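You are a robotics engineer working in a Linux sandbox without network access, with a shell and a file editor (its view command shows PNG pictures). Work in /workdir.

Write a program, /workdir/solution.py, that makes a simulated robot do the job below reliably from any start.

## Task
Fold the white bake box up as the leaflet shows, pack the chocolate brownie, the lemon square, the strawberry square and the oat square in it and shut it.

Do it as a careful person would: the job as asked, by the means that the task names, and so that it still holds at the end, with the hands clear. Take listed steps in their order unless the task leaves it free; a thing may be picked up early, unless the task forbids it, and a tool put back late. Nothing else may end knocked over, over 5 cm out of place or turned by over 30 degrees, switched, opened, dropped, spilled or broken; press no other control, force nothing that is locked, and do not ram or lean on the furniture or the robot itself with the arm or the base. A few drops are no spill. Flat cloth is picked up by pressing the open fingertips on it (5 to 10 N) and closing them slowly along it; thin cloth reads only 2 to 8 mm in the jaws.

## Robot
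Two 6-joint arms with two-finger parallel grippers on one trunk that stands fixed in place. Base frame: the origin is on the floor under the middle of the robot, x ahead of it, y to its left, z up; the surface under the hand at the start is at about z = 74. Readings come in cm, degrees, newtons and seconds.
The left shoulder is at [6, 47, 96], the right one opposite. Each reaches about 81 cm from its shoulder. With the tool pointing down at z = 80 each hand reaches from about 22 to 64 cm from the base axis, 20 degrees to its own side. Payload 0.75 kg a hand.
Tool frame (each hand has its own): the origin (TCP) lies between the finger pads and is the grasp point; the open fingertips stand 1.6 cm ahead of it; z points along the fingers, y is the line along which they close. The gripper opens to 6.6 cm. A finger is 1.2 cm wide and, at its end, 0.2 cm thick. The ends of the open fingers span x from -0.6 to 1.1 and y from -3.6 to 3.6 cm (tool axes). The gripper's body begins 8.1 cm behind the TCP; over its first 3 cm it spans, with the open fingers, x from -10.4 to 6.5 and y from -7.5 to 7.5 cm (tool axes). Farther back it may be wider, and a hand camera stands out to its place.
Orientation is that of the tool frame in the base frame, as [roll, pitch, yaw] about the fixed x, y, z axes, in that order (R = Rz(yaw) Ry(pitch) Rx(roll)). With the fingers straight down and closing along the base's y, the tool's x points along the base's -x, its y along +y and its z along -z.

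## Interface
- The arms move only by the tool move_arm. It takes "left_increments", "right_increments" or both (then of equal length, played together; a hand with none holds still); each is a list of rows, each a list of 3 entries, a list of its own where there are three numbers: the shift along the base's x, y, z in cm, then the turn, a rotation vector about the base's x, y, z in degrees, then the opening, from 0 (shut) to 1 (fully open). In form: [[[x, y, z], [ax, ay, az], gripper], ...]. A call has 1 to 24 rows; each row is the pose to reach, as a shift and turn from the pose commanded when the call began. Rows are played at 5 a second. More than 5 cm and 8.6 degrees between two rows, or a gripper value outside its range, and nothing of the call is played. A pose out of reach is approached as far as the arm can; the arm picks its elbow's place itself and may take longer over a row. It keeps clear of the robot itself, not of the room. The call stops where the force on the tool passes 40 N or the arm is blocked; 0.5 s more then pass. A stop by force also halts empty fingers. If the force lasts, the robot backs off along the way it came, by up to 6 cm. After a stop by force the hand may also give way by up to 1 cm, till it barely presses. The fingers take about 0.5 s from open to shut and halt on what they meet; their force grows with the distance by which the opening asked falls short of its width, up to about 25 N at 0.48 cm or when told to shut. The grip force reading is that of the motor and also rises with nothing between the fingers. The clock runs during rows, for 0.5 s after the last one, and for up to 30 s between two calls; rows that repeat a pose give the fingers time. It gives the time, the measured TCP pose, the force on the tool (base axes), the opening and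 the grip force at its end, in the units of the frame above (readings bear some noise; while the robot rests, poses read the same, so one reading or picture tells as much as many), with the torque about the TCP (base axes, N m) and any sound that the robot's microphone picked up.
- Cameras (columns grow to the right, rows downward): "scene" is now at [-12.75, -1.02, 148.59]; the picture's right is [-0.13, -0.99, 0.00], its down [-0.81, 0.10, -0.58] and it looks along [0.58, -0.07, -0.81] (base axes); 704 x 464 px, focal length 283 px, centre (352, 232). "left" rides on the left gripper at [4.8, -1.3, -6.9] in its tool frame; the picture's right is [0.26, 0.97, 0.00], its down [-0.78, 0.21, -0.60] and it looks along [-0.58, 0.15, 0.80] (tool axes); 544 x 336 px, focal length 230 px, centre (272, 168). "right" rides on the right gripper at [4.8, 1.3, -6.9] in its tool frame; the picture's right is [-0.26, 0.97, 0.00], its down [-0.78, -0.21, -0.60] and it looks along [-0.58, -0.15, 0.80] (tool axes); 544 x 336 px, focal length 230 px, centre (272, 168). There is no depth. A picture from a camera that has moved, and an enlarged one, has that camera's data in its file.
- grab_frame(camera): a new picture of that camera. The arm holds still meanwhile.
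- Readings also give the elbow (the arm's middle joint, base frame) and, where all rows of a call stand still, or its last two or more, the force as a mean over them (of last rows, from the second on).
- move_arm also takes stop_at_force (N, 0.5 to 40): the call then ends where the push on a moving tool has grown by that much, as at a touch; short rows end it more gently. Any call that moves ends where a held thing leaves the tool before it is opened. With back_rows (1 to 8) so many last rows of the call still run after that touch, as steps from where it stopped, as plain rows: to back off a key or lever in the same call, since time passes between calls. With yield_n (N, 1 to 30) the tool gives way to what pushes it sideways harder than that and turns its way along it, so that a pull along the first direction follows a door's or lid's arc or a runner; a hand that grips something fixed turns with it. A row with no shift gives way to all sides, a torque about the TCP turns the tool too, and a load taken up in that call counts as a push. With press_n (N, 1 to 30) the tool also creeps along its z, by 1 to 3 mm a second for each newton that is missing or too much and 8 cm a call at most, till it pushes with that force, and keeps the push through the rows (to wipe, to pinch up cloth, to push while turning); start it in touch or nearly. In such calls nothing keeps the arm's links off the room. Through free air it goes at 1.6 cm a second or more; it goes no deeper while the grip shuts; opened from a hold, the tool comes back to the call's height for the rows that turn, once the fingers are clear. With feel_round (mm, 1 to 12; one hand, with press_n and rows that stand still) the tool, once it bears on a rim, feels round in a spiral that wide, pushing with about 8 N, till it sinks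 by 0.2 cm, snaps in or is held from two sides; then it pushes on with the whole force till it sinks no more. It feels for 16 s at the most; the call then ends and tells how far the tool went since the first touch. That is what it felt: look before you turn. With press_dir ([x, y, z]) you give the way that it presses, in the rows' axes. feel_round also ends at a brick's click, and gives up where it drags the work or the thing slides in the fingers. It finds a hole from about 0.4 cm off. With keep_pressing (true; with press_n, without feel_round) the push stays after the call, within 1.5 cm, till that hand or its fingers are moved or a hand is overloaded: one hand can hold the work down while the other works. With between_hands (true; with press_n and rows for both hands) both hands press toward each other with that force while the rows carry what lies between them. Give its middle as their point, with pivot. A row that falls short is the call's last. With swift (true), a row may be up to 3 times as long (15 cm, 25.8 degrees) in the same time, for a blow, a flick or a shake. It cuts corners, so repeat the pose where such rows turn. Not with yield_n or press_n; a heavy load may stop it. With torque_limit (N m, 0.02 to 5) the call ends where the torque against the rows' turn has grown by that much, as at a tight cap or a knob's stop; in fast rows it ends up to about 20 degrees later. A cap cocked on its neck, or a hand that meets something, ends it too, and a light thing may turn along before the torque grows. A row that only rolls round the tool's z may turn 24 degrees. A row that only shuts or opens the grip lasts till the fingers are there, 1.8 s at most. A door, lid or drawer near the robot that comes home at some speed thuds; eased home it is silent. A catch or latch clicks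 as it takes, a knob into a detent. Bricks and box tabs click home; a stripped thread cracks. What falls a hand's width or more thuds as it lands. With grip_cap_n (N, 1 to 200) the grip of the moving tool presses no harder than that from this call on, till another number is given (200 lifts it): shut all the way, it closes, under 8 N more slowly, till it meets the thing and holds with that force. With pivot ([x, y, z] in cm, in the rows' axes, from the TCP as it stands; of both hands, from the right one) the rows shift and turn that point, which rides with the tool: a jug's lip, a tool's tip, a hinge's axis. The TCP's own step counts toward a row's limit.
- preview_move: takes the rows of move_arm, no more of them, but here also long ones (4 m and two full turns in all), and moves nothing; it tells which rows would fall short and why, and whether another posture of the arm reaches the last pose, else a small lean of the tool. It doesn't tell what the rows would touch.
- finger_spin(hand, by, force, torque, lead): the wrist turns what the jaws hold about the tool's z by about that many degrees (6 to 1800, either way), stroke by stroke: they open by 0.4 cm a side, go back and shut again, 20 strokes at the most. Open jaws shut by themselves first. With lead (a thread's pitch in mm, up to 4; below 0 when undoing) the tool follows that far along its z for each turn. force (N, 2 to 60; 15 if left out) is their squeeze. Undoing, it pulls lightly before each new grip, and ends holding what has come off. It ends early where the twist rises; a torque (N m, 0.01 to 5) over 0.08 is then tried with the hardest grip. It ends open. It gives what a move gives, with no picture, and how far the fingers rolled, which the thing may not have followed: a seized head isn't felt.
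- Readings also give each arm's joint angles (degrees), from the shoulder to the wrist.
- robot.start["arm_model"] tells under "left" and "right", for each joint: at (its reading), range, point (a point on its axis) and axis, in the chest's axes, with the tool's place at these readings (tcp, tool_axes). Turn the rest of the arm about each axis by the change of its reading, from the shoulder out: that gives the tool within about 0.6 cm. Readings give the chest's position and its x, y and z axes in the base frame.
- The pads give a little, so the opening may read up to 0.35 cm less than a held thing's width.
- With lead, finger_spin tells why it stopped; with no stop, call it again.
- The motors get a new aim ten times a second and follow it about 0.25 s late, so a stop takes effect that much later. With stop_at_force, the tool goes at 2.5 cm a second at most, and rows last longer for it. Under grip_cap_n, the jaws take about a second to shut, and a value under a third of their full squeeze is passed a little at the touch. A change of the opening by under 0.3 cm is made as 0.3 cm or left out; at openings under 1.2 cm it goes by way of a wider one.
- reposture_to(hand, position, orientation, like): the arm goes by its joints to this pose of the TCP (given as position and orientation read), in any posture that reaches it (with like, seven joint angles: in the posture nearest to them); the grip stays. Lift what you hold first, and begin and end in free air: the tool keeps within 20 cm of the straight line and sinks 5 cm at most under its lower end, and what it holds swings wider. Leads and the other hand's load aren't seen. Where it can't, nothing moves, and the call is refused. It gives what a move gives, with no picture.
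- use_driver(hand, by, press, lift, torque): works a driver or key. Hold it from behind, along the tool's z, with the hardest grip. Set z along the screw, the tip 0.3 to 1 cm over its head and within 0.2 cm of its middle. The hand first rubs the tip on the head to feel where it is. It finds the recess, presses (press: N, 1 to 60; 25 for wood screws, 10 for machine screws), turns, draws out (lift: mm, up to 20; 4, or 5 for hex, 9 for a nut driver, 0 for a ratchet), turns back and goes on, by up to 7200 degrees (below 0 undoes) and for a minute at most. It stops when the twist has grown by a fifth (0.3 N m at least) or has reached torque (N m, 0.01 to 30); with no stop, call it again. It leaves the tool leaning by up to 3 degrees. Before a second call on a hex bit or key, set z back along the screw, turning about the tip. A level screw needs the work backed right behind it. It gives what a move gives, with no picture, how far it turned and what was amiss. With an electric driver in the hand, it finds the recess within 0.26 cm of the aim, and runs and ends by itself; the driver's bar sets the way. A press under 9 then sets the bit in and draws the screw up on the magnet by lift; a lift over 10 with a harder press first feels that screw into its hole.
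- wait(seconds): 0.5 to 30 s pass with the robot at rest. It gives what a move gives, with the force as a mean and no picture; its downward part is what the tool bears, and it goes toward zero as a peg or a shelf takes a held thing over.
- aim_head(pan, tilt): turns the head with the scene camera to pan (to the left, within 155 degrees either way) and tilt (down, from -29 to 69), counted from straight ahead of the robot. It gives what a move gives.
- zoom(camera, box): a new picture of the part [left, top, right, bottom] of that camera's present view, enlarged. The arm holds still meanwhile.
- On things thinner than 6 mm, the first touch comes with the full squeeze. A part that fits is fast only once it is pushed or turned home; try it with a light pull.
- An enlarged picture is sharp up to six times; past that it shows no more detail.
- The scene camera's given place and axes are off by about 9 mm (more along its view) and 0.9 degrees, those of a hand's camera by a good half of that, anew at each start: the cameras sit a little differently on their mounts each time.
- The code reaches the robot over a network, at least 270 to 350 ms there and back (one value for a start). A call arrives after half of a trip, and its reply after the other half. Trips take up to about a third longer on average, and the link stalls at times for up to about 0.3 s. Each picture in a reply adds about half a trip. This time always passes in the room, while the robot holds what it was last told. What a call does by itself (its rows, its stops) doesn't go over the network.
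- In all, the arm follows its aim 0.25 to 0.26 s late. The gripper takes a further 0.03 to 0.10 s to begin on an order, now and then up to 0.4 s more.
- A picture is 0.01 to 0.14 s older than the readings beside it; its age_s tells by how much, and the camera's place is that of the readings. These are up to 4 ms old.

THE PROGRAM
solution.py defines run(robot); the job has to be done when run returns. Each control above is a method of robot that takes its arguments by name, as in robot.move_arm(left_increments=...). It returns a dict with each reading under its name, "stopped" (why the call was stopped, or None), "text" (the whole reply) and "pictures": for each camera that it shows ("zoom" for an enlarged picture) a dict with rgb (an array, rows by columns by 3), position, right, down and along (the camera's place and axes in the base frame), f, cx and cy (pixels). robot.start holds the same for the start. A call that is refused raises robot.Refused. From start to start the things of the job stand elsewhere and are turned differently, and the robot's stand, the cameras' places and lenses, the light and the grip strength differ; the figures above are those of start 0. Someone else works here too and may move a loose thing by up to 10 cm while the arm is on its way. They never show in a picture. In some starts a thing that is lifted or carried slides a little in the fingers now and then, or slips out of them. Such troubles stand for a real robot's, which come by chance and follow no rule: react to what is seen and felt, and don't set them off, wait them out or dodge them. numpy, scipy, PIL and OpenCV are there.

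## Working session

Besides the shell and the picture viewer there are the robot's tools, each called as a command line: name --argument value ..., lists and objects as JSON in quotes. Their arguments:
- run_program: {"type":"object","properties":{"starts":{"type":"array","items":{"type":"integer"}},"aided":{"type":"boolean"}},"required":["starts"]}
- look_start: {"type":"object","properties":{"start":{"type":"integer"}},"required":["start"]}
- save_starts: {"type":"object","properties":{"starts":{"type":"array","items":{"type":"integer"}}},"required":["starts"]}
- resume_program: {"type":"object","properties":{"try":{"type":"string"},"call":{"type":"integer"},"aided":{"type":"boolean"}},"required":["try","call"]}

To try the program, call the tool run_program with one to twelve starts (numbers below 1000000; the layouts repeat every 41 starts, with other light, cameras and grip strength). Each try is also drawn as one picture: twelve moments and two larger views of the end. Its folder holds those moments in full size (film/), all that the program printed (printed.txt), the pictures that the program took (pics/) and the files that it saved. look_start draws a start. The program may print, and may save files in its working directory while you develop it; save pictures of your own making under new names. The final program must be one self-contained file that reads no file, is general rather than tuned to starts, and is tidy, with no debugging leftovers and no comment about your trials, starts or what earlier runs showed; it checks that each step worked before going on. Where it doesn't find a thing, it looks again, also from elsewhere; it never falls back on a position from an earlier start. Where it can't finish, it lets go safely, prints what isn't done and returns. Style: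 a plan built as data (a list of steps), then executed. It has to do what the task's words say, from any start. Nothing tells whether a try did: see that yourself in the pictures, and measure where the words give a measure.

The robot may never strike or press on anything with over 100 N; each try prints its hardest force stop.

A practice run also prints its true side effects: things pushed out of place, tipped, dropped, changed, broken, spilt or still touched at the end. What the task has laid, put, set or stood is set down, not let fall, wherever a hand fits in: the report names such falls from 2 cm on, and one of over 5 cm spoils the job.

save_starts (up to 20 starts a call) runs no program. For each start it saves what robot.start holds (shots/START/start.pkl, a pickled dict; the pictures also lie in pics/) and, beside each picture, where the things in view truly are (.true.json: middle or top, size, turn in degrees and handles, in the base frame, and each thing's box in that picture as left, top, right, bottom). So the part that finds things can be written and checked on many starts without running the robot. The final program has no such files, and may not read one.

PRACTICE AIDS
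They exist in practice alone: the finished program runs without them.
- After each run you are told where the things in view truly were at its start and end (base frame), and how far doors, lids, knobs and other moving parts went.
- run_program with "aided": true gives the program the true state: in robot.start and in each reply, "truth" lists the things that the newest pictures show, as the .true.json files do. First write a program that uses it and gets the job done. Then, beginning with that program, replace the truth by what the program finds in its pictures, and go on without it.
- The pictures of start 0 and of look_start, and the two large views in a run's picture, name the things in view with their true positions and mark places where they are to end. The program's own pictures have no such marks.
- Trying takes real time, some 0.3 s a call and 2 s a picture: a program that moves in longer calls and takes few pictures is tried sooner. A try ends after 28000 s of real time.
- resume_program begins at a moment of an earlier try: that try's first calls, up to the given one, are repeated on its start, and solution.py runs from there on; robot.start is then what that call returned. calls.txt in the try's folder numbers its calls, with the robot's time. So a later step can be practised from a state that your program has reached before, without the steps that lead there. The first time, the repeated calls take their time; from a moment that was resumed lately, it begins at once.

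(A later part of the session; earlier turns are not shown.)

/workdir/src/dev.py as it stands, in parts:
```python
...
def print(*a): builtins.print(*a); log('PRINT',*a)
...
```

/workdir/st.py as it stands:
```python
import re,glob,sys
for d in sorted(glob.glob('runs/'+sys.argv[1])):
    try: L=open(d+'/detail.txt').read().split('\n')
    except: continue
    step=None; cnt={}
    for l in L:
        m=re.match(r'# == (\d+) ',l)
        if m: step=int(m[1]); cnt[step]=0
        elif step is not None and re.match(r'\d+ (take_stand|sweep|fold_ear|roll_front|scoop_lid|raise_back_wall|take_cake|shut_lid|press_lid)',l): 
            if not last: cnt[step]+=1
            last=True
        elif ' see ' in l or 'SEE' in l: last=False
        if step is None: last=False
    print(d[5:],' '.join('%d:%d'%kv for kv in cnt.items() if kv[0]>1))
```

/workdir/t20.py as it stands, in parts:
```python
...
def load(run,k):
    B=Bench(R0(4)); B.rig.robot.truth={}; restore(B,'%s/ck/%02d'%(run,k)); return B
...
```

run_program --starts '[11,13,17,43,59,53,49,46]' --aided true

```text
start 11: the program ran to its end; ended at 2337 s after 951 calls; force stops 0; side effects: none; picture: runs/101_start11/film.png
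truly, at the start (base frame, cm): white bake box middle [32.5, 5.2, 74.1], turned -22.0 degrees; chocolate brownie middle [34.9, -19.1, 76.2], turned -115.0 degrees; white bake box inside top [32.6, 5.4, 74.3], turned -22.0 degrees; lemon square middle [42.5, -22.3, 76.2], turned -122.0 degrees; strawberry square middle [49.4, -26.9, 76.2], turned -116.0 degrees; oat square middle [57.0, -30.1, 76.2], turned -120.0 degrees; white bake box right side middle [42.3, 1.2, 74.1], turned to 0.0 degrees (shut 90.0, open 0.0); white bake box back wall middle [36.7, 15.5, 74.1], turned to -0.0 degrees (shut 90.0, open 0.0); white bake box front wall middle [28.3, -5.1, 74.1], turned to -0.0 degrees (shut 90.0, open 0.0); white bake box right back ear middle [46.5, 11.4, 74.1], turned to 0.0 degrees (shut 90.0, open 0.0); white bake box right front ear middle [38.0, -9.2, 74.1], turned to -0.0 degrees (shut 90.0, open 0.0); white bake box left side middle [22.7, 9.3, 74.1], turned to 0.0 degrees (shut 90.0, open 0.0); white bake box wall top middle [27.2, -7.6, 74.1], turned to -0.0 degrees (shut 90.0, open 0.0); slate board middle [45.9, -24.6, 74.6], turned -118.0 degrees; white bake box inner wall middle [26.1, -10.2, 74.1], turned to 0.0 degrees (shut 90.0, open 0.0); white bake box left back ear middle [26.9, 19.5, 74.1], turned to 0.0 degrees (shut 90.0, open 0.0)
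truly, at the end (base frame, cm): white bake box middle [31.9, 2.8, 74.1], turned 2.0 degrees; cutlery cup middle [42.7, -88.0, 79.0], turned -90.0 degrees
truly, parts that move: white bake box right side turns from 90 (shut) to 0 (open) degrees: 0 at the start, 0 to 144.3 on the way, 89.3 at the end; white bake box back wall turns from 90 (shut) to 0 (open) degrees: -0 at the start, -1.7 to 90.5 on the way, 87.9 at the end; white bake box front wall turns from 90 (shut) to 0 (open) degrees: -0 at the start, -2.3 to 90.6 on the way, 89.5 at the end; white bake box right back ear turns from 90 (shut) to 0 (open) degrees: 0 at the start, -16.8 to 171.2 on the way, 89.4 at the end; white bake box right front ear turns from 90 (shut) to 0 (open) degrees: -0 at the start, -16.6 to 156.5 on the way, 89.6 at the end; white bake box left side turns from 90 (shut) to 0 (open) degrees: 0 at the start, 0 to 141.6 on the way, 89.3 at the end; white bake box wall top turns from 90 (shut) to 0 (open) degrees: -0 at the start, -0.3 to 80.7 on the way, 78.7 at the end; white bake box inner wall turns from 90 (shut) to 0 (open) degrees: 0 at the start, 0 to 149.1 on the way, 100.3 at the end
The box is folded, packed and shut.

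start 13: the program ran to its end; ended at 2315 s after 926 calls; force stops 0; side effects: none; picture: runs/101_start13/film.png
truly, at the start (base frame, cm): white bake box middle [42.5, 7.3, 74.1], turned -9.0 degrees; chocolate brownie middle [29.2, -17.9, 76.2], turned -96.0 degrees; white bake box inside top [42.5, 7.5, 74.3], turned -9.0 degrees; lemon square middle [37.5, -18.4, 76.2], turned -103.0 degrees; strawberry square middle [45.4, -20.5, 76.2], turned -97.0 degrees; oat square middle [53.7, -21.0, 76.2], turned -101.0 degrees; white bake box left side middle [32.0, 9.0, 74.1], turned to 0.0 degrees (shut 90.0, open 0.0); slate board middle [41.5, -19.4, 74.6], turned -99.0 degrees; white bake box left front ear middle [30.2, -2.1, 74.1], turned to -0.0 degrees (shut 90.0, open 0.0); white bake box front wall middle [40.7, -3.7, 74.1], turned to -0.0 degrees (shut 90.0, open 0.0); white bake box wall top middle [40.2, -6.4, 74.1], turned to -0.0 degrees (shut 90.0, open 0.0); white bake box left back ear middle [33.8, 19.9, 74.1], turned to 0.0 degrees (shut 90.0, open 0.0); white bake box inner wall middle [39.8, -9.1, 74.1], turned to 0.0 degrees (shut 90.0, open 0.0); white bake box back wall middle [44.2, 18.3, 74.1], turned to -0.0 degrees (shut 90.0, open 0.0); white bake box right side middle [52.9, 5.6, 74.1], turned to 0.0 degrees (shut 90.0, open 0.0); white bake box right front ear middle [51.1, -5.5, 74.1], turned to -0.0 degrees (shut 90.0, open 0.0)
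truly, at the end (base frame, cm): white bake box middle [32.2, 2.4, 74.1], turned 0.0 degrees; chocolate brownie middle [28.7, 6.0, 75.3], turned -180.0 degrees; lemon square middle [35.4, -0.6, 75.3], turned -89.0 degrees; strawberry square middle [35.4, 5.8, 75.3], turned 180.0 degrees; cutlery cup middle [47.7, -83.0, 79.0], turned -90.0 degrees
truly, parts that move: white bake box left side turns from 90 (shut) to 0 (open) degrees: 0 at the start, 0 to 142 on the way, 89.4 at the end; white bake box left front ear turns from 90 (shut) to 0 (open) degrees: -0 at the start, -12 to 159.7 on the way, 89.6 at the end; white bake box front wall turns from 90 (shut) to 0 (open) degrees: -0 at the start, -2.9 to 96.4 on the way, 89.5 at the end; white bake box wall top turns from 90 (shut) to 0 (open) degrees: -0 at the start, -0.2 to 81 on the way, 79.3 at the end; white bake box left back ear turns from 90 (shut) to 0 (open) degrees: 0 at the start, -12.3 to 169.2 on the way, 89.6 at the end; white bake box inner wall turns from 90 (shut) to 0 (open) degrees: 0 at the start, -0.1 to 149.7 on the way, 99.8 at the end; white bake box back wall turns from 90 (shut) to 0 (open) degrees: -0 at the start, -1.6 to 90.6 on the way, 87.7 at the end; white bake box right side turns from 90 (shut) to 0 (open) degrees: 0 at the start, 0 to 142.7 on the way, 89.4 at the end
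The box is folded, packed and shut.

start 17: the program ran to its end; ended at 2373 s after 971 calls; force stops 1, the hardest at 40 N; side effects: none; picture: runs/101_start17/film.png
truly, at the start (base frame, cm): white bake box middle [31.4, 14.8, 74.1], turned 4.0 degrees; chocolate brownie middle [43.4, -15.1, 76.2], turned 179.0 degrees; white bake box inside top [31.4, 15.0, 74.3], turned 4.0 degrees; lemon square middle [43.7, -23.3, 76.2], turned 172.0 degrees; strawberry square middle [42.3, -31.4, 76.2], turned 178.0 degrees; oat square middle [42.5, -39.7, 76.2], turned 174.0 degrees; white bake box front wall middle [32.2, 3.7, 74.1], turned to -0.0 degrees (shut 90.0, open 0.0); white bake box wall top middle [32.4, 0.9, 74.1], turned to -0.0 degrees (shut 90.0, open 0.0); white bake box inner wall middle [32.6, -1.8, 74.1], turned to 0.0 degrees (shut 90.0, open 0.0); white bake box right front ear middle [42.8, 4.4, 74.1], turned to -0.0 degrees (shut 90.0, open 0.0); white bake box right side middle [42.0, 15.6, 74.1], turned to 0.0 degrees (shut 90.0, open 0.0); white bake box left front ear middle [21.7, 2.9, 74.1], turned to -0.0 degrees (shut 90.0, open 0.0); white bake box left side middle [20.8, 14.1, 74.1], turned to 0.0 degrees (shut 90.0, open 0.0); slate board middle [43.0, -27.4, 74.6], turned 176.0 degrees; white bake box back wall middle [30.6, 25.9, 74.1], turned to -0.0 degrees (shut 90.0, open 0.0); white bake box right back ear middle [41.2, 26.6, 74.1], turned to 0.0 degrees (shut 90.0, open 0.0)
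truly, at the end (base frame, cm): white bake box middle [32.2, 2.7, 74.1], turned 3.0 degrees; white bake box inside top [32.2, 2.9, 74.3], turned 3.0 degrees; cutlery cup middle [42.7, -83.0, 79.0], turned -90.0 degrees
truly, parts that move: white bake box front wall turns from 90 (shut) to 0 (open) degrees: -0 at the start, -2.3 to 93.2 on the way, 89.5 at the end; white bake box wall top turns from 90 (shut) to 0 (open) degrees: -0 at the start, -0.2 to 81.7 on the way, 80.1 at the end; white bake box inner wall turns from 90 (shut) to 0 (open) degrees: 0 at the start, -0.1 to 150.9 on the way, 99 at the end; white bake box right front ear turns from 90 (shut) to 0 (open) degrees: -0 at the start, -16.1 to 158.2 on the way, 89.6 at the end; white bake box right side turns from 90 (shut) to 0 (open) degrees: 0 at the start, 0 to 144 on the way, 89.6 at the end; white bake box left front ear turns from 90 (shut) to 0 (open) degrees: -0 at the start, -10.6 to 158.4 on the way, 89.6 at the end; white bake box left side turns from 90 (shut) to 0 (open) degrees: 0 at the start, 0 to 141.5 on the way, 89.6 at the end; white bake box back wall turns from 90 (shut) to 0 (open) degrees: -0 at the start, -2.2 to 90.5 on the way, 87.4 at the end
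The box is folded, packed and shut.

start 43: the program ran to its end; ended at 2217 s after 905 calls; force stops 0; side effects: none; picture: runs/101_start43/film.png
truly, at the start (base frame, cm): white bake box middle [32.4, 10.6, 74.1], turned -3.0 degrees; chocolate brownie middle [63.6, -16.7, 76.2], turned 133.0 degrees; white bake box inside top [32.4, 10.8, 74.3], turned -3.0 degrees; lemon square middle [57.8, -22.5, 76.2], turned 126.0 degrees; strawberry square middle [51.0, -27.1, 76.2], turned 132.0 degrees; oat square middle [45.1, -33.0, 76.2], turned 128.0 degrees; white bake box right side middle [43.0, 10.0, 74.1], turned to 0.0 degrees (shut 90.0, open 0.0); white bake box front wall middle [31.8, -0.5, 74.1], turned to -0.0 degrees (shut 90.0, open 0.0); slate board middle [54.4, -24.8, 74.6], turned 130.0 degrees; white bake box wall top middle [31.6, -3.3, 74.1], turned to -0.0 degrees (shut 90.0, open 0.0); white bake box left side middle [21.8, 11.2, 74.1], turned to 0.0 degrees (shut 90.0, open 0.0); white bake box back wall middle [33.0, 21.7, 74.1], turned to -0.0 degrees (shut 90.0, open 0.0); white bake box right front ear middle [42.4, -1.2, 74.1], turned to -0.0 degrees (shut 90.0, open 0.0); white bake box inner wall middle [31.5, -6.0, 74.1], turned to 0.0 degrees (shut 90.0, open 0.0); white bake box right back ear middle [43.6, 21.1, 74.1], turned to 0.0 degrees (shut 90.0, open 0.0); white bake box left front ear middle [21.2, -0.1, 74.1], turned to -0.0 degrees (shut 90.0, open 0.0)
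truly, at the end (base frame, cm): white bake box middle [32.3, 3.6, 74.1], turned 2.0 degrees; white bake box inside top [32.3, 3.8, 74.3], turned 2.0 degrees
truly, parts that move: white bake box right side turns from 90 (shut) to 0 (open) degrees: 0 at the start, 0 to 143.9 on the way, 89.3 at the end; white bake box front wall turns from 90 (shut) to 0 (open) degrees: -0 at the start, -3.2 to 90.9 on the way, 89.5 at the end; white bake box wall top turns from 90 (shut) to 0 (open) degrees: -0 at the start, -0.1 to 80.7 on the way, 78.9 at the end; white bake box left side turns from 90 (shut) to 0 (open) degrees: 0 at the start, 0 to 141.3 on the way, 89.4 at the end; white bake box back wall turns from 90 (shut) to 0 (open) degrees: -0 at the start, -1.6 to 90.5 on the way, 87.3 at the end; white bake box right front ear turns from 90 (shut) to 0 (open) degrees: -0 at the start, -15.1 to 158 on the way, 89.6 at the end; white bake box inner wall turns from 90 (shut) to 0 (open) degrees: 0 at the start, 0 to 149.2 on the way, 100.1 at the end; white bake box right back ear turns from 90 (shut) to 0 (open) degrees: 0 at the start, -15.3 to 171.3 on the way, 89.8 at the end
The box is folded, packed and shut.

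start 59: the program ran to its end; ended at 2322 s after 924 calls; force stops 1, the hardest at 40 N; side effects: none; picture: runs/101_start59/film.png
truly, at the start (base frame, cm): white bake box middle [48.1, 26.4, 74.1], turned -2.0 degrees; chocolate brownie middle [41.1, -5.1, 76.2], turned -179.0 degrees; white bake box inside top [48.1, 26.5, 74.3], turned -2.0 degrees; lemon square middle [41.5, -13.3, 76.2], turned 174.0 degrees; strawberry square middle [40.4, -21.4, 76.2], turned 180.0 degrees; oat square middle [40.9, -29.7, 76.2], turned 176.0 degrees; white bake box left front ear middle [37.1, 15.6, 74.1], turned to -0.0 degrees (shut 90.0, open 0.0); white bake box front wall middle [47.7, 15.3, 74.1], turned to -0.0 degrees (shut 90.0, open 0.0); white bake box wall top middle [47.6, 12.5, 74.1], turned to -0.0 degrees (shut 90.0, open 0.0); white bake box inner wall middle [47.4, 9.7, 74.1], turned to 0.0 degrees (shut 90.0, open 0.0); white bake box left side middle [37.5, 26.8, 74.1], turned to 0.0 degrees (shut 90.0, open 0.0); slate board middle [41.0, -17.4, 74.6], turned 178.0 degrees; white bake box right front ear middle [58.3, 14.7, 74.1], turned to -0.0 degrees (shut 90.0, open 0.0); white bake box right side middle [58.7, 25.9, 74.1], turned to 0.0 degrees (shut 90.0, open 0.0); white bake box left back ear middle [38.0, 37.9, 74.1], turned to 0.0 degrees (shut 90.0, open 0.0); white bake box back wall middle [48.6, 37.5, 74.1], turned to -0.0 degrees (shut 90.0, open 0.0)
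truly, at the end (base frame, cm): white bake box middle [33.2, 9.1, 74.1], turned 4.0 degrees; chocolate brownie middle [36.2, 12.6, 75.3], turned -86.0 degrees; lemon square middle [29.9, 12.0, 75.3], turned 4.0 degrees; strawberry square middle [36.5, 6.5, 75.3], turned -86.0 degrees; oat square middle [30.3, 6.3, 75.3], turned -176.0 degrees; cutlery cup middle [47.7, -73.0, 79.0], turned -90.0 degrees
truly, parts that move: white bake box left front ear turns from 90 (shut) to 0 (open) degrees: -0 at the start, -10.6 to 159 on the way, 89.6 at the end; white bake box front wall turns from 90 (shut) to 0 (open) degrees: -0 at the start, -3.8 to 90.8 on the way, 89.5 at the end; white bake box wall top turns from 90 (shut) to 0 (open) degrees: -0 at the start, -0.2 to 81.9 on the way, 79.9 at the end; white bake box inner wall turns from 90 (shut) to 0 (open) degrees: 0 at the start, 0 to 151.2 on the way, 99.2 at the end; white bake box left side turns from 90 (shut) to 0 (open) degrees: 0 at the start, 0 to 141.3 on the way, 89.6 at the end; white bake box right front ear turns from 90 (shut) to 0 (open) degrees: -0 at the start, -15.2 to 159.3 on the way, 89.6 at the end; white bake box right side turns from 90 (shut) to 0 (open) degrees: 0 at the start, 0 to 143.9 on the way, 89.6 at the end; white bake box left back ear turns from 90 (shut) to 0 (open) degrees: 0 at the start, -10.8 to 172 on the way, 91.1 at the end
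The box is folded, packed and shut.

start 53: the program ran to its end; ended at 2845 s after 1196 calls; force stops 0; side effects: none; picture: runs/101_start53/film.png
truly, at the start (base frame, cm): white bake box middle [39.9, 23.0, 74.1], turned -12.0 degrees; chocolate brownie middle [42.5, -22.9, 76.2], turned -71.0 degrees; white bake box inside top [39.9, 23.1, 74.3], turned -12.0 degrees; lemon square middle [50.2, -19.9, 76.2], turned -78.0 degrees; strawberry square middle [58.3, -18.4, 76.2], turned -72.0 degrees; oat square middle [66.0, -15.5, 76.2], turned -76.0 degrees; white bake box front wall middle [37.6, 12.1, 74.1], turned to -0.0 degrees (shut 90.0, open 0.0); white bake box left front ear middle [27.2, 14.2, 74.1], turned to -0.0 degrees (shut 90.0, open 0.0); white bake box wall top middle [37.0, 9.4, 74.1], turned to -0.0 degrees (shut 90.0, open 0.0); white bake box inner wall middle [36.4, 6.7, 74.1], turned to 0.0 degrees (shut 90.0, open 0.0); white bake box left side middle [29.5, 25.2, 74.1], turned to 0.0 degrees (shut 90.0, open 0.0); white bake box right front ear middle [47.9, 9.8, 74.1], turned to -0.0 degrees (shut 90.0, open 0.0); white bake box right side middle [50.3, 20.8, 74.1], turned to 0.0 degrees (shut 90.0, open 0.0); white bake box left back ear middle [31.8, 36.0, 74.1], turned to 0.0 degrees (shut 90.0, open 0.0); white bake box back wall middle [42.2, 33.9, 74.1], turned to -0.0 degrees (shut 90.0, open 0.0); slate board middle [54.3, -19.2, 74.6], turned -74.0 degrees
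truly, at the end (base frame, cm): white bake box middle [32.1, 4.5, 74.1], turned 3.0 degrees; chocolate brownie middle [29.1, 8.0, 75.3], turned 3.0 degrees; white bake box inside top [32.1, 4.6, 74.3], turned 3.0 degrees; lemon square middle [35.5, 2.2, 75.3], turned 3.0 degrees; strawberry square middle [29.3, 1.2, 75.3], turned 93.0 degrees; oat square middle [65.9, -15.5, 76.2], turned -76.0 degrees; cutlery cup middle [47.7, -78.0, 79.0], turned -90.0 degrees; white bake box lid flap middle [31.4, 18.6, 94.5], turned to 53.8 degrees (shut 90.0, open 0.0)
truly, parts that move: white bake box front wall turns from 90 (shut) to 0 (open) degrees: -0 at the start, -3.1 to 90.6 on the way, 89.5 at the end; white bake box left front ear turns from 90 (shut) to 0 (open) degrees: -0 at the start, -11 to 159.8 on the way, 89.6 at the end; white bake box wall top turns from 90 (shut) to 0 (open) degrees: -0 at the start, -0.2 to 80.3 on the way, 78.5 at the end; white bake box inner wall turns from 90 (shut) to 0 (open) degrees: 0 at the start, -0.1 to 144.8 on the way, 100.5 at the end; white bake box left side turns from 90 (shut) to 0 (open) degrees: 0 at the start, 0 to 141.5 on the way, 88.7 at the end; white bake box right front ear turns from 90 (shut) to 0 (open) degrees: -0 at the start, -14.7 to 159.7 on the way, 89.6 at the end; white bake box right side turns from 90 (shut) to 0 (open) degrees: 0 at the start, 0 to 143.6 on the way, 88.7 at the end; white bake box left back ear turns from 90 (shut) to 0 (open) degrees: 0 at the start, -11.2 to 172 on the way, 91.1 at the end
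pack the cakes: the grip missed a cake
pack the cakes: the grip missed a cake
pack the cakes: the grip missed a cake
pack the cakes: the grip missed a cake
pack the cakes: the grip missed a cake
pack the cakes: the grip missed a cake
pack the cakes: the grip missed a cake
pack the cakes: the grip missed a cake
pack the cakes: the grip missed a cake
pack the cakes: the grip missed a cake
pack the cakes: the grip missed a cake
Stopped at 'pack the cakes': its tries are used up. Not done: pack the cakes; shut the lid; press the lid home.

start 49: the program ran to its end; ended at 1788 s after 711 calls; force stops 0; side effects: none; picture: runs/101_start49/film.png
truly, at the start (base frame, cm): white bake box middle [40.4, 20.9, 74.1], turned -14.0 degrees; chocolate brownie middle [62.3, -30.2, 76.2], turned 37.0 degrees; white bake box inside top [40.4, 21.1, 74.3], turned -14.0 degrees; lemon square middle [57.0, -23.9, 76.2], turned 30.0 degrees; strawberry square middle [53.0, -16.6, 76.2], turned 36.0 degrees; oat square middle [47.8, -10.3, 76.2], turned 32.0 degrees; white bake box front wall middle [37.8, 10.1, 74.1], turned to -0.0 degrees (shut 90.0, open 0.0); white bake box wall top middle [37.1, 7.4, 74.1], turned to -0.0 degrees (shut 90.0, open 0.0); white bake box inner wall middle [36.5, 4.7, 74.1], turned to 0.0 degrees (shut 90.0, open 0.0); white bake box left front ear middle [27.4, 12.5, 74.1], turned to -0.0 degrees (shut 90.0, open 0.0); white bake box right front ear middle [48.1, 7.5, 74.1], turned to -0.0 degrees (shut 90.0, open 0.0); white bake box left side middle [30.1, 23.4, 74.1], turned to 0.0 degrees (shut 90.0, open 0.0); white bake box right side middle [50.7, 18.4, 74.1], turned to 0.0 degrees (shut 90.0, open 0.0);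 white bake box back wall middle [43.0, 31.7, 74.1], turned to -0.0 degrees (shut 90.0, open 0.0); white bake box left back ear middle [32.7, 34.2, 74.1], turned to 0.0 degrees (shut 90.0, open 0.0); white bake box right back ear middle [53.3, 29.2, 74.1], turned to 0.0 degrees (shut 90.0, open 0.0)
truly, at the end (base frame, cm): white bake box middle [32.1, 3.8, 74.2], turned 2.0 degrees; chocolate brownie middle [62.3, -30.2, 76.2], turned 37.0 degrees; white bake box inside top [32.1, 3.9, 74.3], turned 2.0 degrees; lemon square middle [57.0, -23.9, 76.2], turned 30.0 degrees; strawberry square middle [53.0, -16.6, 76.2], turned 36.0 degrees; oat square middle [47.8, -10.3, 76.2], turned 32.0 degrees; white bake box lid flap middle [31.0, 34.9, 75.7], turned to 49.9 degrees (shut 90.0, open 0.0); cutlery cup middle [47.7, -78.0, 79.0], turned -90.0 degrees; white bake box left lid wing middle [23.8, 25.5, 76.0], turned to 94.4 degrees (shut 90.0, open 0.0); white bake box lid middle [31.3, 25.5, 74.1], turned to 0.0 degrees (shut 90.0, open 0.0); white bake box right lid wing middle [38.9, 26.1, 76.0], turned to 94.6 degrees (shut 90.0, open 0.0)
truly, parts that move: white bake box front wall turns from 90 (shut) to 0 (open) degrees: -0 at the start, -4.6 to 91 on the way, 89.5 at the end; white bake box wall top turns from 90 (shut) to 0 (open) degrees: -0 at the start, -0.2 to 83.5 on the way, 82.2 at the end; white bake box inner wall turns from 90 (shut) to 0 (open) degrees: 0 at the start, 0 to 149.2 on the way, 96.9 at the end; white bake box left front ear turns from 90 (shut) to 0 (open) degrees: -0 at the start, -13 to 158 on the way, 89.6 at the end; white bake box right front ear turns from 90 (shut) to 0 (open) degrees: -0 at the start, -14.9 to 160.9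 on the way, 89.6 at the end; white bake box left side turns from 90 (shut) to 0 (open) degrees: 0 at the start, 0 to 142.5 on the way, 88.9 at the end; white bake box right side turns from 90 (shut) to 0 (open) degrees: 0 at the start, 0 to 143.8 on the way, 88.9 at the end; white bake box back wall turns from 90 (shut) to 0 (open) degrees: -0 at the start, -1.5 to 1.1 on the way, -0.1 at the end
Stopped at 'crease the lid': its tries are used up. Not done: crease the lid; raise the back wall; pack the cakes; shut the lid; press the lid home.

start 46: the program ran to its end; ended at 2318 s after 922 calls; force stops 1, the hardest at 40 N; side effects: none; picture: runs/101_start46/film.png
truly, at the start (base frame, cm): white bake box middle [32.4, 6.6, 74.1], turned -9.0 degrees; chocolate brownie middle [30.7, -40.7, 76.2], turned -74.0 degrees; white bake box inside top [32.4, 6.8, 74.3], turned -9.0 degrees; lemon square middle [38.5, -38.1, 76.2], turned -81.0 degrees; strawberry square middle [46.6, -37.0, 76.2], turned -75.0 degrees; oat square middle [54.4, -34.3, 76.2], turned -79.0 degrees; white bake box front wall middle [30.6, -4.4, 74.1], turned to -0.0 degrees (shut 90.0, open 0.0); white bake box wall top middle [30.2, -7.1, 74.1], turned to -0.0 degrees (shut 90.0, open 0.0); white bake box inner wall middle [29.8, -9.8, 74.1], turned to 0.0 degrees (shut 90.0, open 0.0); slate board middle [42.6, -37.5, 74.6], turned -77.0 degrees; white bake box right front ear middle [41.1, -6.1, 74.1], turned to -0.0 degrees (shut 90.0, open 0.0); white bake box left side middle [21.9, 8.3, 74.1], turned to 0.0 degrees (shut 90.0, open 0.0); white bake box right side middle [42.9, 5.0, 74.1], turned to 0.0 degrees (shut 90.0, open 0.0); white bake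 box back wall middle [34.1, 17.6, 74.1], turned to -0.0 degrees (shut 90.0, open 0.0); white bake box left back ear middle [23.6, 19.2, 74.1], turned to 0.0 degrees (shut 90.0, open 0.0); white bake box right back ear middle [44.6, 15.9, 74.1], turned to 0.0 degrees (shut 90.0, open 0.0)
truly, at the end (base frame, cm): white bake box middle [32.4, 2.5, 74.1], turned 1.0 degrees; slate board middle [42.6, -37.5, 74.6], turned -77.0 degrees
truly, parts that move: white bake box front wall turns from 90 (shut) to 0 (open) degrees: -0 at the start, -2.7 to 94.7 on the way, 89.5 at the end; white bake box wall top turns from 90 (shut) to 0 (open) degrees: -0 at the start, -0.2 to 82.2 on the way, 81 at the end; white bake box inner wall turns from 90 (shut) to 0 (open) degrees: 0 at the start, 0 to 142.9 on the way, 98.1 at the end; white bake box right front ear turns from 90 (shut) to 0 (open) degrees: -0 at the start, -16.2 to 159.3 on the way, 89.6 at the end; white bake box left side turns from 90 (shut) to 0 (open) degrees: 0 at the start, 0 to 141 on the way, 89.3 at the end; white bake box right side turns from 90 (shut) to 0 (open) degrees: 0 at the start, 0 to 144.1 on the way, 89.3 at the end; white bake box back wall turns from 90 (shut) to 0 (open) degrees: -0 at the start, -1.7 to 90.5 on the way, 87.3 at the end; white bake box left back ear turns from 90 (shut) to 0 (open) degrees: 0 at the start, -10.1 to 172 on the way, 89.4 at the end
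The box is folded, packed and shut.
```

```bash
cd /workdir; sed -n '/== 17/,$p' runs/101_start49/log.txt | cut -c1-200; sed -n '/== 18/,$p' runs/101_start49/detail.txt | cut -c1-190 | head -70
```

```text
== 17 turn the lid flap in call 615 t1481
  628 see 0.93 at 40.2,12.7,1 box 0.4,-0.1,-0.3 lf=17(19)
  636 see 0.91 at 39.7,14.8,1 box 0.5,-0.1,0.2 lf=16(19)
  649 see 0.91  box 0.5,-0.2,0.2 lf=51
== 18 crease the lid call 649 t1560
  658 see 0.98 at 32.3,4.3,3 box 0.4,-0.1,-0.4
  667 see 0.98 at 31.6,3.9,3 box 0.4,-0.1,0.3
  679 see 0.98  box 0.4,-0.1,-0.5 lid=2 lfe=86(91) rfe=87(91)
  687 see 0.98  box 0.4,-0.1,-0.4 lfe=86(91) rfe=87(91)
  694 see 0.98  box 0.4,-0.1,-0.4 lfe=86(91) rfe=87(91)
  701 see 0.98  box 0.4,-0.1,-0.3 lfe=86(90) rfe=87(90)
  709 see 0.98  box 0.4,-0.1,-0.2 lfe=86(90) rfe=87(90)
PRINT Stopped at 'crease the lid': its tries are used up. Not done: crease the lid; raise the back wall; pack the cakes; shut the lid; press the lid home.
end call 711 t1750
# == 18 crease the lid call 649 t1560
651 travel L 0.0,12.0,3.4 e 0.0,-0.1,0.1 w6.60 g0 F1,-1,2 box 0.5,-0.2,0.2 
653 slide L 8.5,23.0,0.4 e -0.1,0.0,0.1 w6.54 g0 F-3,0,19 box 9.2,10.7,1.0 
654 slide L -0.0,12.2,0.4 e -0.0,0.1,0.1 w6.60 g0 F-1,2,16 box 1.8,0.2,3.0 lf=49
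655 slide L -0.2,12.0,8.1 e -0.2,-0.1,-0.2 w6.60 g0 F0,-0,-2 box 1.7,0.2,3.0 
657 travel L -6.8,53.9,27.1 e 0.2,-0.1,0.1 w6.60 g0 F2,1,1 box 1.7,0.2,3.0 
#   658 see 0.98 at 32.3,4.3,3 box 0.4,-0.1,-0.4
660 travel L -0.0,12.1,3.3 e -0.0,-0.0,-0.0 w6.60 g0 F1,-0,1 box 0.4,-0.1,-0.4 
662 slide L 0.5,12.5,0.4 e -0.1,0.1,0.1 w6.60 g0 F-1,2,18 box 1.7,0.2,3.0 
663 slide L -0.1,12.2,0.4 e -0.1,0.1,0.1 w6.60 g0 F-3,3,16 box 1.0,-0.2,3.0 
664 slide L -0.1,12.1,8.2 e -0.1,0.0,-0.1 w6.60 g0 F-0,0,-2 box 1.0,-0.2,3.0 
666 travel L -6.9,54.0,27.1 e 0.1,-0.0,0.1 w6.60 g0 F2,2,-0 box 1.0,-0.2,3.0 
#   667 see 0.98 at 31.6,3.9,3 box 0.4,-0.1,0.3
669 travel R -0.0,-7.9,9.7 e -0.0,-0.0,0.1 w6.60 g0 F-2,-3,2 box 0.4,-0.1,0.3 
671 hold_down R -0.2,-7.8,6.2 e -0.2,0.1,0.0 w6.60 g0 F0,1,2 box 0.4,-0.1,0.3 
672 bear_down R -0.1,-8.0,5.5 e -0.1,-0.1,-0.1 w6.60 g0 F-0,-1,13 box 0.4,-0.1,0.3 
673 travel L -0.1,34.0,5.9 e -0.1,-0.1,0.1 w1.50 g0 F-3,-1,2 box 0.4,-0.1,0.3 lfe=91 rfe=91
675 scoop_lid L -0.2,33.9,1.0 e -0.2,-0.2,0.1 w0.00 g0 F-2,-2,2 box 0.4,-0.1,0.3 
677 scoop_lid L 0.0,29.2,12.5 e 0.0,-0.0,0.1 w0.00 g0 F-0,-0,-3 box 0.4,-0.1,-0.7 lf=50
678 travel L -5.0,54.4,27.1 e -0.0,-0.0,0.1 w6.60 g0 F0,0,-2 box 0.4,-0.1,-0.7 
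#   679 see 0.98  box 0.4,-0.1,-0.5 lid=2 lfe=86(91) rfe=87(91)
680 travel L 0.3,34.0,6.6 e 0.3,-0.0,0.1 w1.71 g0 F-1,-1,2 box 0.4,-0.1,-0.5 
682 scoop_lid L -0.3,33.9,1.6 e -0.3,-0.2,0.1 w0.00 g0 F-2,-1,3 box 0.4,-0.1,-0.5 
683 home_in L 0.1,34.2,1.4 e 0.1,0.1,-0.0 w0.00 g0 F-2,-0,2 box 0.4,-0.1,-0.5 
685 scoop_lid L -0.1,29.1,12.3 e -0.1,-0.0,0.0 w0.00 g0 F-1,-1,-3 box 0.5,-0.1,-0.5 
686 travel L -5.4,54.3,27.0 e -0.1,-0.0,-0.0 w6.60 g0 F1,0,-2 box 0.5,-0.1,-0.5 
#   687 see 0.98  box 0.4,-0.1,-0.4 lfe=86(91) rfe=87(91)
688 travel L 0.1,34.0,6.5 e 0.1,-0.0,0.1 w1.83 g0 F-3,-0,1 box 0.4,-0.1,-0.4 
690 scoop_lid L -0.2,33.9,1.5 e -0.2,-0.1,0.1 w0.00 g0 F-3,-0,2 box 0.4,-0.1,-0.4 
692 scoop_lid L -0.1,29.2,12.3 e -0.1,-0.0,0.0 w0.00 g0 F-1,-0,-4 box 0.4,-0.1,-0.4 
693 travel L -5.4,54.4,27.1 e 0.0,-0.0,0.1 w6.60 g0 F0,-0,-1 box 0.4,-0.1,-0.4 
#   694 see 0.98  box 0.4,-0.1,-0.4 lfe=86(91) rfe=87(91)
695 travel L 0.1,34.0,6.5 e 0.1,-0.0,0.0 w1.20 g0 F-0,0,3 box 0.4,-0.1,-0.4 
697 scoop_lid L -0.3,33.9,1.5 e -0.3,-0.1,0.1 w0.00 g0 F-2,-1,3 box 0.4,-0.1,-0.4 
699 scoop_lid L -0.2,29.1,12.3 e -0.2,-0.1,-0.0 w0.00 g0 F-1,-0,-3 box 0.4,-0.1,-0.4 lfe=90 rfe=90
700 travel L -5.4,54.4,27.0 e -0.1,0.0,-0.0 w6.60 g0 F-0,0,-3 box 0.4,-0.1,-0.4 
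#   701 see 0.98  box 0.4,-0.1,-0.3 lfe=86(90) rfe=87(90)
702 travel L 0.0,34.0,6.5 e 0.0,-0.0,0.0 w1.50 g0 F-0,-0,2 box 0.4,-0.1,-0.3 
704 scoop_lid L -0.3,33.9,1.5 e -0.3,-0.2,0.0 w0.00 g0 F-1,-1,4 box 0.4,-0.1,-0.3 
705 home_in L 0.1,34.1,1.4 e 0.1,0.1,-0.1 w0.00 g0 F-3,-1,-1 box 0.4,-0.1,-0.3 
707 scoop_lid L -0.2,29.2,12.3 e -0.2,-0.0,-0.0 w0.00 g0 F-0,-0,-3 box 0.4,-0.1,-0.3 
708 travel L -5.5,54.3,26.8 e 0.0,-0.0,-0.2 w6.60 g0 F1,-0,-2 box 0.4,-0.1,-0.3 
#   709 see 0.98  box 0.4,-0.1,-0.2 lfe=86(90) rfe=87(90)
# PRINT Stopped at 'crease the lid': its tries are used up. Not done: crease the lid; raise the back wall; pack the cakes; shut the lid; press the lid home.
710 withdraw R 0.0,-11.0,11.3 e 0.1,0.0,-0.1 w6.60 g0 F2,2,-2 box 0.4,-0.1,-0.2 
711 travel R -10.2,-61.5,27.0 e -0.1,0.0,0.0 w6.60 g0 F4,-1,2 box 0.4,-0.1,-0.2 
# end call 711 t1750
```

```bash
cd /workdir; sed -n '/== 20/,$p' runs/101_start53/log.txt | cut -c1-260 | head -24; sed -n '/== 20/,$p' runs/101_start53/detail.txt | grep -v "^#" | cut -c1-150 | awk '/take_cake|home_in|missed/' | tail -42
```

```text
== 20 pack the cakes call 797 t1925
  827 see 0.97  box 0.3,0.6,1.1
  cakes cho -2.9,3.7,2 f0.71 (0.4,0.5) lem 49.3,-20.6,10 f0.86 (0.9,0.7) str 57.2,-19.3,13 f0.55 (1.1,0.9) oat 65.2,-16.5,12 f0.62 (0.8,1.0) slate [ 53.  -19.5 104. ] edge 22.5
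  858 see 0.97  box 0.3,0.6,1.1
  cakes cho -3.0,3.7,2 f0.71 (0.4,0.5) lem 3.2,-2.4,2 f0.77 (0.4,0.6) str 57.3,-19.3,13 f0.57 (1.0,0.9) oat 65.3,-16.4,12 f0.61 (0.7,0.9) slate [ 53.5 -19.5 104. ] edge 22.5
  894 see 0.97  box 0.3,0.6,1.1
  cakes cho -2.9,3.7,2 f0.70 (0.4,0.5) lem 3.2,-2.4,2 f0.75 (0.5,0.5) str -3.5,-3.0,2 f0.57 (0.9,0.4) oat 65.2,-16.5,12 f0.62 (0.8,1.0) slate [ 53.  -19.5 104. ] edge 22.5
PRINT pack the cakes: the grip missed a cake
  920 see 0.97  box 0.3,0.6,1.1
  cakes cho -3.0,3.7,2 f0.71 (0.4,0.5) lem 3.2,-2.4,2 f0.74 (0.4,0.6) str -3.5,-3.0,2 f0.58 (0.9,0.4) oat 65.2,-16.5,12 f0.63 (0.8,1.0) slate [ 53.  -19.5 104. ] edge 22.5
PRINT pack the cakes: the grip missed a cake
  946 see 0.97  box 0.3,0.6,1.1
  cakes cho -2.9,3.7,2 f0.70 (0.4,0.5) lem 3.2,-2.4,2 f0.75 (0.5,0.5) str -3.5,-3.0,2 f0.58 (0.9,0.4) oat 65.2,-16.5,12 f0.64 (0.8,1.0) slate [ 53.  -19.5 104. ] edge 22.5
PRINT pack the cakes: the grip missed a cake
  974 see 0.97  box 0.3,0.6,1.1
  cakes cho -3.0,3.7,2 f0.70 (0.4,0.5) lem 3.2,-2.4,2 f0.74 (0.4,0.6) str -3.5,-3.0,2 f0.58 (0.9,0.4) oat 65.2,-16.5,12 f0.62 (0.8,1.0) slate [ 53.  -19.5 104. ] edge 22.5
PRINT pack the cakes: the grip missed a cake
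  1002 see 0.97  box 0.3,0.6,1.1
  cakes cho -2.9,3.7,2 f0.71 (0.4,0.5) lem 3.2,-2.4,2 f0.75 (0.5,0.5) str -3.5,-3.0,2 f0.58 (0.9,0.4) oat 65.2,-16.5,12 f0.63 (0.8,1.0) slate [ 53.  -19.5 104. ] edge 22.5
PRINT pack the cakes: the grip missed a cake
  1028 see 0.97  box 0.3,0.6,1.1
  cakes cho -3.0,3.7,2 f0.70 (0.4,0.5) lem 3.2,-2.4,2 f0.74 (0.4,0.6) str -3.5,-3.0,2 f0.58 (0.9,0.4) oat 65.1,-16.5,12 f0.63 (0.9,1.0) slate [ 53. -20. 104.] edge 22.5
PRINT pack the cakes: the grip missed a cake
  1056 see 0.97  box 0.3,0.6,1.1
1078 take_cake R 34.9,-20.4,8.5 e 1.3,0.8,6.5 w5.62 g0 F-12,-8,4 box 0.3,0.6,1.1 
1079 take_cake R 35.0,-20.4,9.1 e 1.4,0.9,7.1 w0.00 g15 F-12,-7,4 box 0.3,0.6,1.1 
1095 take_cake R 34.0,-21.3,6.8 e 0.7,-0.0,2.5 w6.58 g0 F-13,-7,2 box 0.3,0.6,1.1 
1096 home_in R 34.0,-21.3,6.4 e 0.6,0.0,2.1 w6.58 g0 F-5,-3,4 box 0.3,0.6,1.1 
1097 home_in R 33.3,-21.3,4.5 e -0.0,0.1,0.2 w6.58 g0 F-0,-0,3 box 0.3,0.6,1.1 
1098 home_in R 33.7,-21.3,5.8 e 0.4,0.0,1.5 w6.58 g0 F-3,-0,3 box 0.3,0.6,1.1 
1100 take_cake R 34.0,-21.2,5.0 e 0.7,0.1,3.1 w6.58 g0 F-4,-1,2 box 0.3,0.6,1.1 
1101 home_in R 34.0,-21.2,4.4 e 0.7,0.1,2.5 w6.58 g0 F-0,-1,2 box 0.3,0.6,1.1 
1102 home_in R 34.6,-20.6,6.9 e 1.2,0.7,5.0 w6.58 g0 F-17,-9,3 box 0.3,0.6,1.1 
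1103 home_in R 34.0,-21.0,5.1 e 0.7,0.3,3.2 w6.58 g0 F-2,-0,2 box 0.3,0.6,1.1 
1104 take_cake R 34.2,-21.0,5.8 e 0.8,0.3,3.9 w5.70 g0 F-15,-8,3 box 0.3,0.6,1.1 
1105 take_cake R 34.3,-21.2,5.6 e 0.9,0.1,3.7 w0.00 g7 F-10,-6,2 box 0.3,0.6,1.1 
1121 take_cake R 33.0,-21.5,4.6 e -0.3,-0.1,0.3 w6.58 g0 F-8,-5,0 box 0.3,0.6,1.1 
1122 home_in R 33.8,-21.1,5.6 e 0.5,0.2,1.4 w6.58 g0 F-12,-7,2 box 0.3,0.6,1.1 
1123 home_in R 34.2,-20.9,6.7 e 0.9,0.4,2.4 w6.58 g0 F-6,-2,1 box 0.3,0.6,1.1 
1124 home_in R 32.9,-21.5,3.6 e -0.4,-0.2,-0.6 w6.58 g0 F3,1,2 box 0.3,0.6,1.1 
1126 take_cake R 34.1,-20.9,5.4 e 0.7,0.4,3.5 w6.58 g0 F-2,-1,4 box 0.3,0.6,1.1 
1127 home_in R 34.1,-21.0,5.4 e 0.8,0.3,3.5 w6.58 g0 F-7,-3,3 box 0.3,0.6,1.1 
1128 home_in R 34.2,-21.0,5.4 e 0.8,0.3,3.5 w6.58 g0 F-9,-5,3 box 0.3,0.6,1.1 
1129 home_in R 34.3,-20.8,5.7 e 0.9,0.5,3.8 w6.58 g0 F-11,-6,4 box 0.3,0.6,1.1 
1130 take_cake R 34.2,-20.8,5.7 e 0.9,0.5,3.8 w5.59 g0 F-12,-7,2 box 0.3,0.6,1.1 
1131 take_cake R 34.1,-20.8,5.6 e 0.8,0.5,3.7 w0.00 g22 F-14,-9,3 box 0.3,0.6,1.1 
1147 take_cake R 33.8,-21.3,6.0 e 0.5,0.1,1.7 w6.55 g0 F1,0,2 box 0.3,0.6,1.1 
1148 home_in R 33.8,-21.2,6.4 e 0.5,0.1,2.1 w6.55 g0 F-19,-10,2 box 0.3,0.6,1.1 
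1149 home_in R 33.5,-21.1,5.4 e 0.2,0.3,1.1 w6.55 g0 F-4,-2,4 box 0.3,0.6,1.1 
1150 home_in R 33.8,-21.1,6.4 e 0.5,0.3,2.2 w6.55 g0 F-18,-10,2 box 0.3,0.6,1.1 
1152 take_cake R 34.2,-21.0,5.7 e 0.8,0.3,3.8 w6.55 g0 F-8,-3,4 box 0.3,0.6,1.1 
1153 home_in R 33.9,-21.1,4.3 e 0.6,0.2,2.4 w6.55 g0 F0,0,3 box 0.3,0.6,1.1 
1154 home_in R 34.2,-20.9,5.6 e 0.8,0.4,3.7 w6.55 g0 F-14,-8,3 box 0.3,0.6,1.1 
1155 home_in R 33.9,-21.0,4.9 e 0.6,0.4,3.0 w6.55 g0 F-8,-5,3 box 0.3,0.6,1.1 
1156 take_cake R 33.9,-20.9,5.1 e 0.6,0.4,3.2 w5.56 g0 F-11,-7,2 box 0.3,0.6,1.1 
1157 take_cake R 34.1,-20.8,5.8 e 0.8,0.5,3.9 w0.00 g26 F-5,-4,3 box 0.3,0.6,1.1 
1175 take_cake R 33.7,-21.1,6.5 e 0.3,0.3,2.2 w6.60 g0 F-13,-7,1 box 0.3,0.6,1.1 
1176 home_in R 33.9,-21.0,5.9 e 0.5,0.3,1.7 w6.60 g0 F-18,-10,4 box 0.3,0.6,1.1 
1177 home_in R 34.1,-21.2,7.1 e 0.8,0.1,2.9 w6.60 g0 F-18,-11,4 box 0.3,0.6,1.1 
1178 home_in R 33.6,-21.4,5.5 e 0.3,-0.0,1.2 w6.60 g0 F-14,-7,3 box 0.3,0.6,1.1 
1180 take_cake R 34.2,-21.0,5.6 e 0.8,0.3,3.7 w6.60 g0 F-8,-4,4 box 0.3,0.6,1.1 
1181 home_in R 34.2,-20.9,5.6 e 0.8,0.4,3.7 w6.60 g0 F-10,-6,4 box 0.3,0.6,1.1 
1182 home_in R 34.1,-21.0,5.0 e 0.8,0.4,3.1 w6.60 g0 F-2,-1,3 box 0.3,0.6,1.1 
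1183 home_in R 34.6,-20.8,6.7 e 1.2,0.6,4.8 w6.60 g0 F-5,-3,4 box 0.3,0.6,1.1 
1184 take_cake R 34.4,-20.8,6.4 e 1.0,0.6,4.4 w5.71 g0 F-18,-9,4 box 0.3,0.6,1.1 
1185 take_cake R 34.4,-20.8,6.0 e 1.0,0.6,4.1 w0.00 g3 F-3,-2,2 box 0.3,0.6,1.1 
```

```bash
cd /workdir; ls runs/101_start53 runs/101_start53/pics | head -30; ls runs/101_start53/pics | wc -l; sed -n '895,918p' runs/101_start53/calls.txt | cut -c1-220; python3 - <<'EOF'
import glob,pickle,numpy as np
np.set_printoptions(precision=1,suppress=True,linewidth=160)
for f in sorted(glob.glob('runs/101_start53/keep/*'))[-6:]: print(f)
D=pickle.load(open('runs/101_start53/ck/20.pkl','rb'))
print(np.degrees(D['sight']['x'][12:18]), D['arms']['right']['trim']*57.3)
EOF
grep -n "take_cake\|home_in\|travel R" runs/101_start53/detail.txt | awk -F'[: ]' '$2>=896 && $2<=945' | cut -c1-120
```

```text
runs/101_start53:
calls.txt
ck
detail.txt
film
film.png
keep
log.txt
pics
printed.txt
solution.py

runs/101_start53/pics:
000_left.json
000_left.png
000_right.json
000_right.png
000_scene.json
000_scene.png
010_scene.json
010_scene.png
011_zoom.json
011_zoom.png
013_left.json
013_left.png
017_left.json
017_left.png
020_left.json
020_left.png
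024_left.json
538
895 2220.8 s aim_head
896 2221.2 s grab_frame
897 2221.9 s zoom
898 2222.5 s zoom
899 2223.1 s zoom
900 2223.7 s zoom
901 2230.0 s move_arm
902 2235.6 s move_arm
903 2238.6 s move_arm
904 2239.0 s grab_frame
905 2240.9 s move_arm
906 2242.1 s move_arm
907 2243.3 s move_arm
908 2244.6 s move_arm
909 2244.9 s grab_frame
910 2247.0 s move_arm
911 2248.3 s move_arm
912 2249.5 s move_arm
913 2251.0 s move_arm
914 2252.4 s move_arm
915 2257.5 s move_arm
916 2259.8 s move_arm
917 2265.4 s move_arm
918 2271.1 s move_arm
runs/101_start53/keep/1136_see.pkl
runs/101_start53/keep/1142_cakes.pkl
runs/101_start53/keep/1162_see.pkl
runs/101_start53/keep/1168_cakes.pkl
runs/101_start53/keep/1190_see.pkl
runs/101_start53/keep/1196_cakes.pkl
[-1.6  0.1  0.   1.7  3.7  0.9] [[ 0.1  0.1  0.1 -0.   0.   0.1]
 [-0.2 -0.  -0.   0.1  0.1 -0.2]]
724:903 travel R 32.9,-21.8,8.1 e -0.2,-0.4,-0.7 w6.57 g0 F4,1,1 box 0.3,0.6,1.1 
725:905 take_cake R 33.6,-21.4,5.8 e 0.2,-0.1,1.5 w6.57 g0 F-12,-7,1 box 0.3,0.6,1.1 
726:906 home_in R 34.2,-21.2,7.0 e 0.7,0.1,2.7 w6.57 g0 F-9,-5,2 box 0.3,0.6,1.1 
727:907 home_in R 33.3,-21.3,4.7 e -0.1,0.0,0.5 w6.57 g0 F1,-0,2 box 0.3,0.6,1.1 
728:908 home_in R 33.5,-21.2,5.8 e 0.2,0.1,1.5 w6.57 g0 F-14,-9,2 box 0.3,0.6,1.1 
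729:910 take_cake R 34.0,-20.9,5.3 e 0.6,0.4,3.4 w6.57 g0 F-1,-0,3 box 0.3,0.6,1.1 
730:911 home_in R 34.2,-20.8,5.8 e 0.8,0.5,3.9 w6.57 g0 F-14,-7,3 box 0.3,0.6,1.1 
731:912 home_in R 34.8,-20.6,7.6 e 1.4,0.6,5.7 w6.57 g0 F-3,-2,3 box 0.3,0.6,1.1 
732:913 home_in R 34.4,-20.8,6.2 e 1.0,0.4,4.3 w6.57 g0 F-9,-5,3 box 0.3,0.6,1.1 
733:914 take_cake R 34.4,-20.8,6.5 e 1.0,0.5,4.6 w5.56 g0 F-12,-7,3 box 0.3,0.6,1.1 
734:915 take_cake R 34.4,-20.8,6.2 e 1.0,0.5,4.3 w0.00 g26 F-9,-4,3 box 0.3,0.6,1.1 
737:919 travel R -9.7,-61.6,27.1 e 0.0,0.1,0.1 w6.58 g0 F3,-0,0 box 0.3,0.6,1.1 
740:929 travel R 32.6,-21.7,7.6 e -0.3,-0.2,-1.2 w6.58 g0 F5,3,0 box 0.3,0.6,1.1 
741:931 take_cake R 33.7,-21.2,5.8 e 0.3,0.1,1.6 w6.58 g0 F-7,-3,2 box 0.3,0.6,1.1 
742:932 home_in R 33.9,-21.0,6.4 e 0.5,0.3,2.1 w6.58 g0 F-14,-8,2 box 0.3,0.6,1.1 
743:933 home_in R 33.8,-21.1,6.3 e 0.4,0.2,2.1 w6.58 g0 F-10,-6,2 box 0.3,0.6,1.1 
744:934 home_in R 33.8,-21.1,6.3 e 0.4,0.2,2.1 w6.58 g0 F-2,-2,3 box 0.3,0.6,1.1 
745:936 take_cake R 34.2,-21.0,5.5 e 0.8,0.3,3.6 w6.58 g0 F-1,-1,3 box 0.3,0.6,1.1 
746:937 home_in R 34.6,-20.7,7.1 e 1.2,0.6,5.2 w6.58 g0 F-18,-10,3 box 0.3,0.6,1.1 
747:938 home_in R 34.6,-20.6,7.3 e 1.2,0.7,5.3 w6.58 g0 F-18,-10,4 box 0.3,0.6,1.1 
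748:939 home_in R 34.4,-20.7,6.4 e 0.9,0.6,4.5 w6.58 g0 F-7,-5,4 box 0.3,0.6,1.1 
749:940 take_cake R 34.2,-20.8,5.9 e 0.8,0.5,4.0 w5.59 g0 F-3,-1,2 box 0.3,0.6,1.1 
750:941 take_cake R 34.3,-20.9,6.1 e 0.9,0.4,4.2 w0.00 g22 F-10,-6,3 box 0.3,0.6,1.1 
753:945 travel R -9.6,-61.6,27.3 e 0.2,0.0,0.3 w6.58 g0 F4,-2,3 box 0.3,0.6,1.1 
```

```bash
cd /workdir; cat ld.py; python3 st.py 'runs/10[01]_*' | cut -c1-200
```

```text
import pickle,sys,types,numpy as np,os
os.makedirs('/tmp/mock',exist_ok=True); src=open('/workdir/solution.py').read(); os.chdir('/tmp/mock')
M=types.ModuleType('sol'); sys.modules['sol']=M; exec(compile(src,'/workdir/solution.py','exec'),M.__dict__)
globals().update({k:v for k,v in vars(M).items() if not k.startswith('__') and k!='print'})
class R0:
    def __init__(s,n=4): s.start=pickle.load(open(f'/workdir/shots/{n}/start.pkl','rb'))
def bench(place,folds={},n=4):
    B=Bench(R0(n)); B.sight.expect_place(place,.1)
    for k in PANELS:
        if AB(k) in folds: B.sight.expect_fold(k,folds[AB(k)],.1)
    return B
TRAY=dict(ls=89,rs=89,lfe=88,rfe=88,lbe=91,rbe=91,fw=89,wt=86,iw=93)
import json,glob
def things(n):
    T=json.load(open(glob.glob(f'/workdir/shots/{n}/pics/*scene.true.json')[0])); T=T if isinstance(T,list) else T['things']
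    return {t['name']:t for t in T}
def kept(f):
    D=pickle.load(open(f,'rb')); d=D['shot']; s=Shot.__new__(Shot); vars(s).update(d)
    if 'png' in d: s.rgb=cv2.imdecode(d['png'],1)
    s.white,s.card=whiteness(s.rgb); s.blocked=np.zeros(s.card.shape,np.uint8)
    S=Sight(); S.x,S.P=D['x'].copy(),D['P'].copy(); S.D=D; return s,S,D['truth']

def overlay(S,s,x=None):
    x=S.x if x is None else x; im=s.rgb[...,::-1].copy(); im[s.blocked>0]//=2; ev=S.evidence(s,x); uv=S.outline(s,*S.eye(s,x),x[S.PART['folds']])[1]
    for (u,v),e in zip(uv,ev):
        if e==e: cv2.circle(im,(int(u*8),int(v*8)),10,(0,255*float(e),255*float(1-e)),-1,cv2.LINE_AA,3)
    return im
def mont(ims,c=2,k=1):
    H=max(i.shape[0] for i in ims); W=max(i.shape[1] for i in ims); ims=[cv2.copyMakeBorder(i,0,H-i.shape[0],0,W-i.shape[1],0) for i in ims]; ims+=[ims[0]*0]*(-len(ims)%c)
    cv2.imwrite('/tmp/m.png',cv2.resize(np.vstack([np.hstack(ims[i:i+c]) for i in range(0,len(ims),c)]),None,fx=k,fy=k,interpolation=cv2.INTER_AREA))
def layout(n):
    T={}
    for f in glob.glob(f'/workdir/shots/{n}/pics/*.true.json'):
        for t in json.load(open(f))['things']: T[t['name']]=t
    if 'slate board' not in T:
        c=np.array([t['centre'] for k,t in T.items() if k in TINTS]); d=np.linalg.svd(c-c.mean(0))[2][0]
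        T['slate board']=dict(centre=[*c.mean(0)[:2].round(1),74.6],yaw=round(bearing(d)+90))
    return T
def pic(run,name,like):
    d=json.load(open(f'/workdir/runs/{run}/pics/{name}.json')); d['rgb']=cv2.imread(f'/workdir/runs/{run}/pics/{name}.png')[...,::-1].copy()
    return Shot(d,None,{})
def truex(S,T):
    x=S.x.copy()
    for k,name in enumerate(PANELS):
        if name in T and 'now' in T[name]: x[33+k]=T[name]['now']
    return x
```

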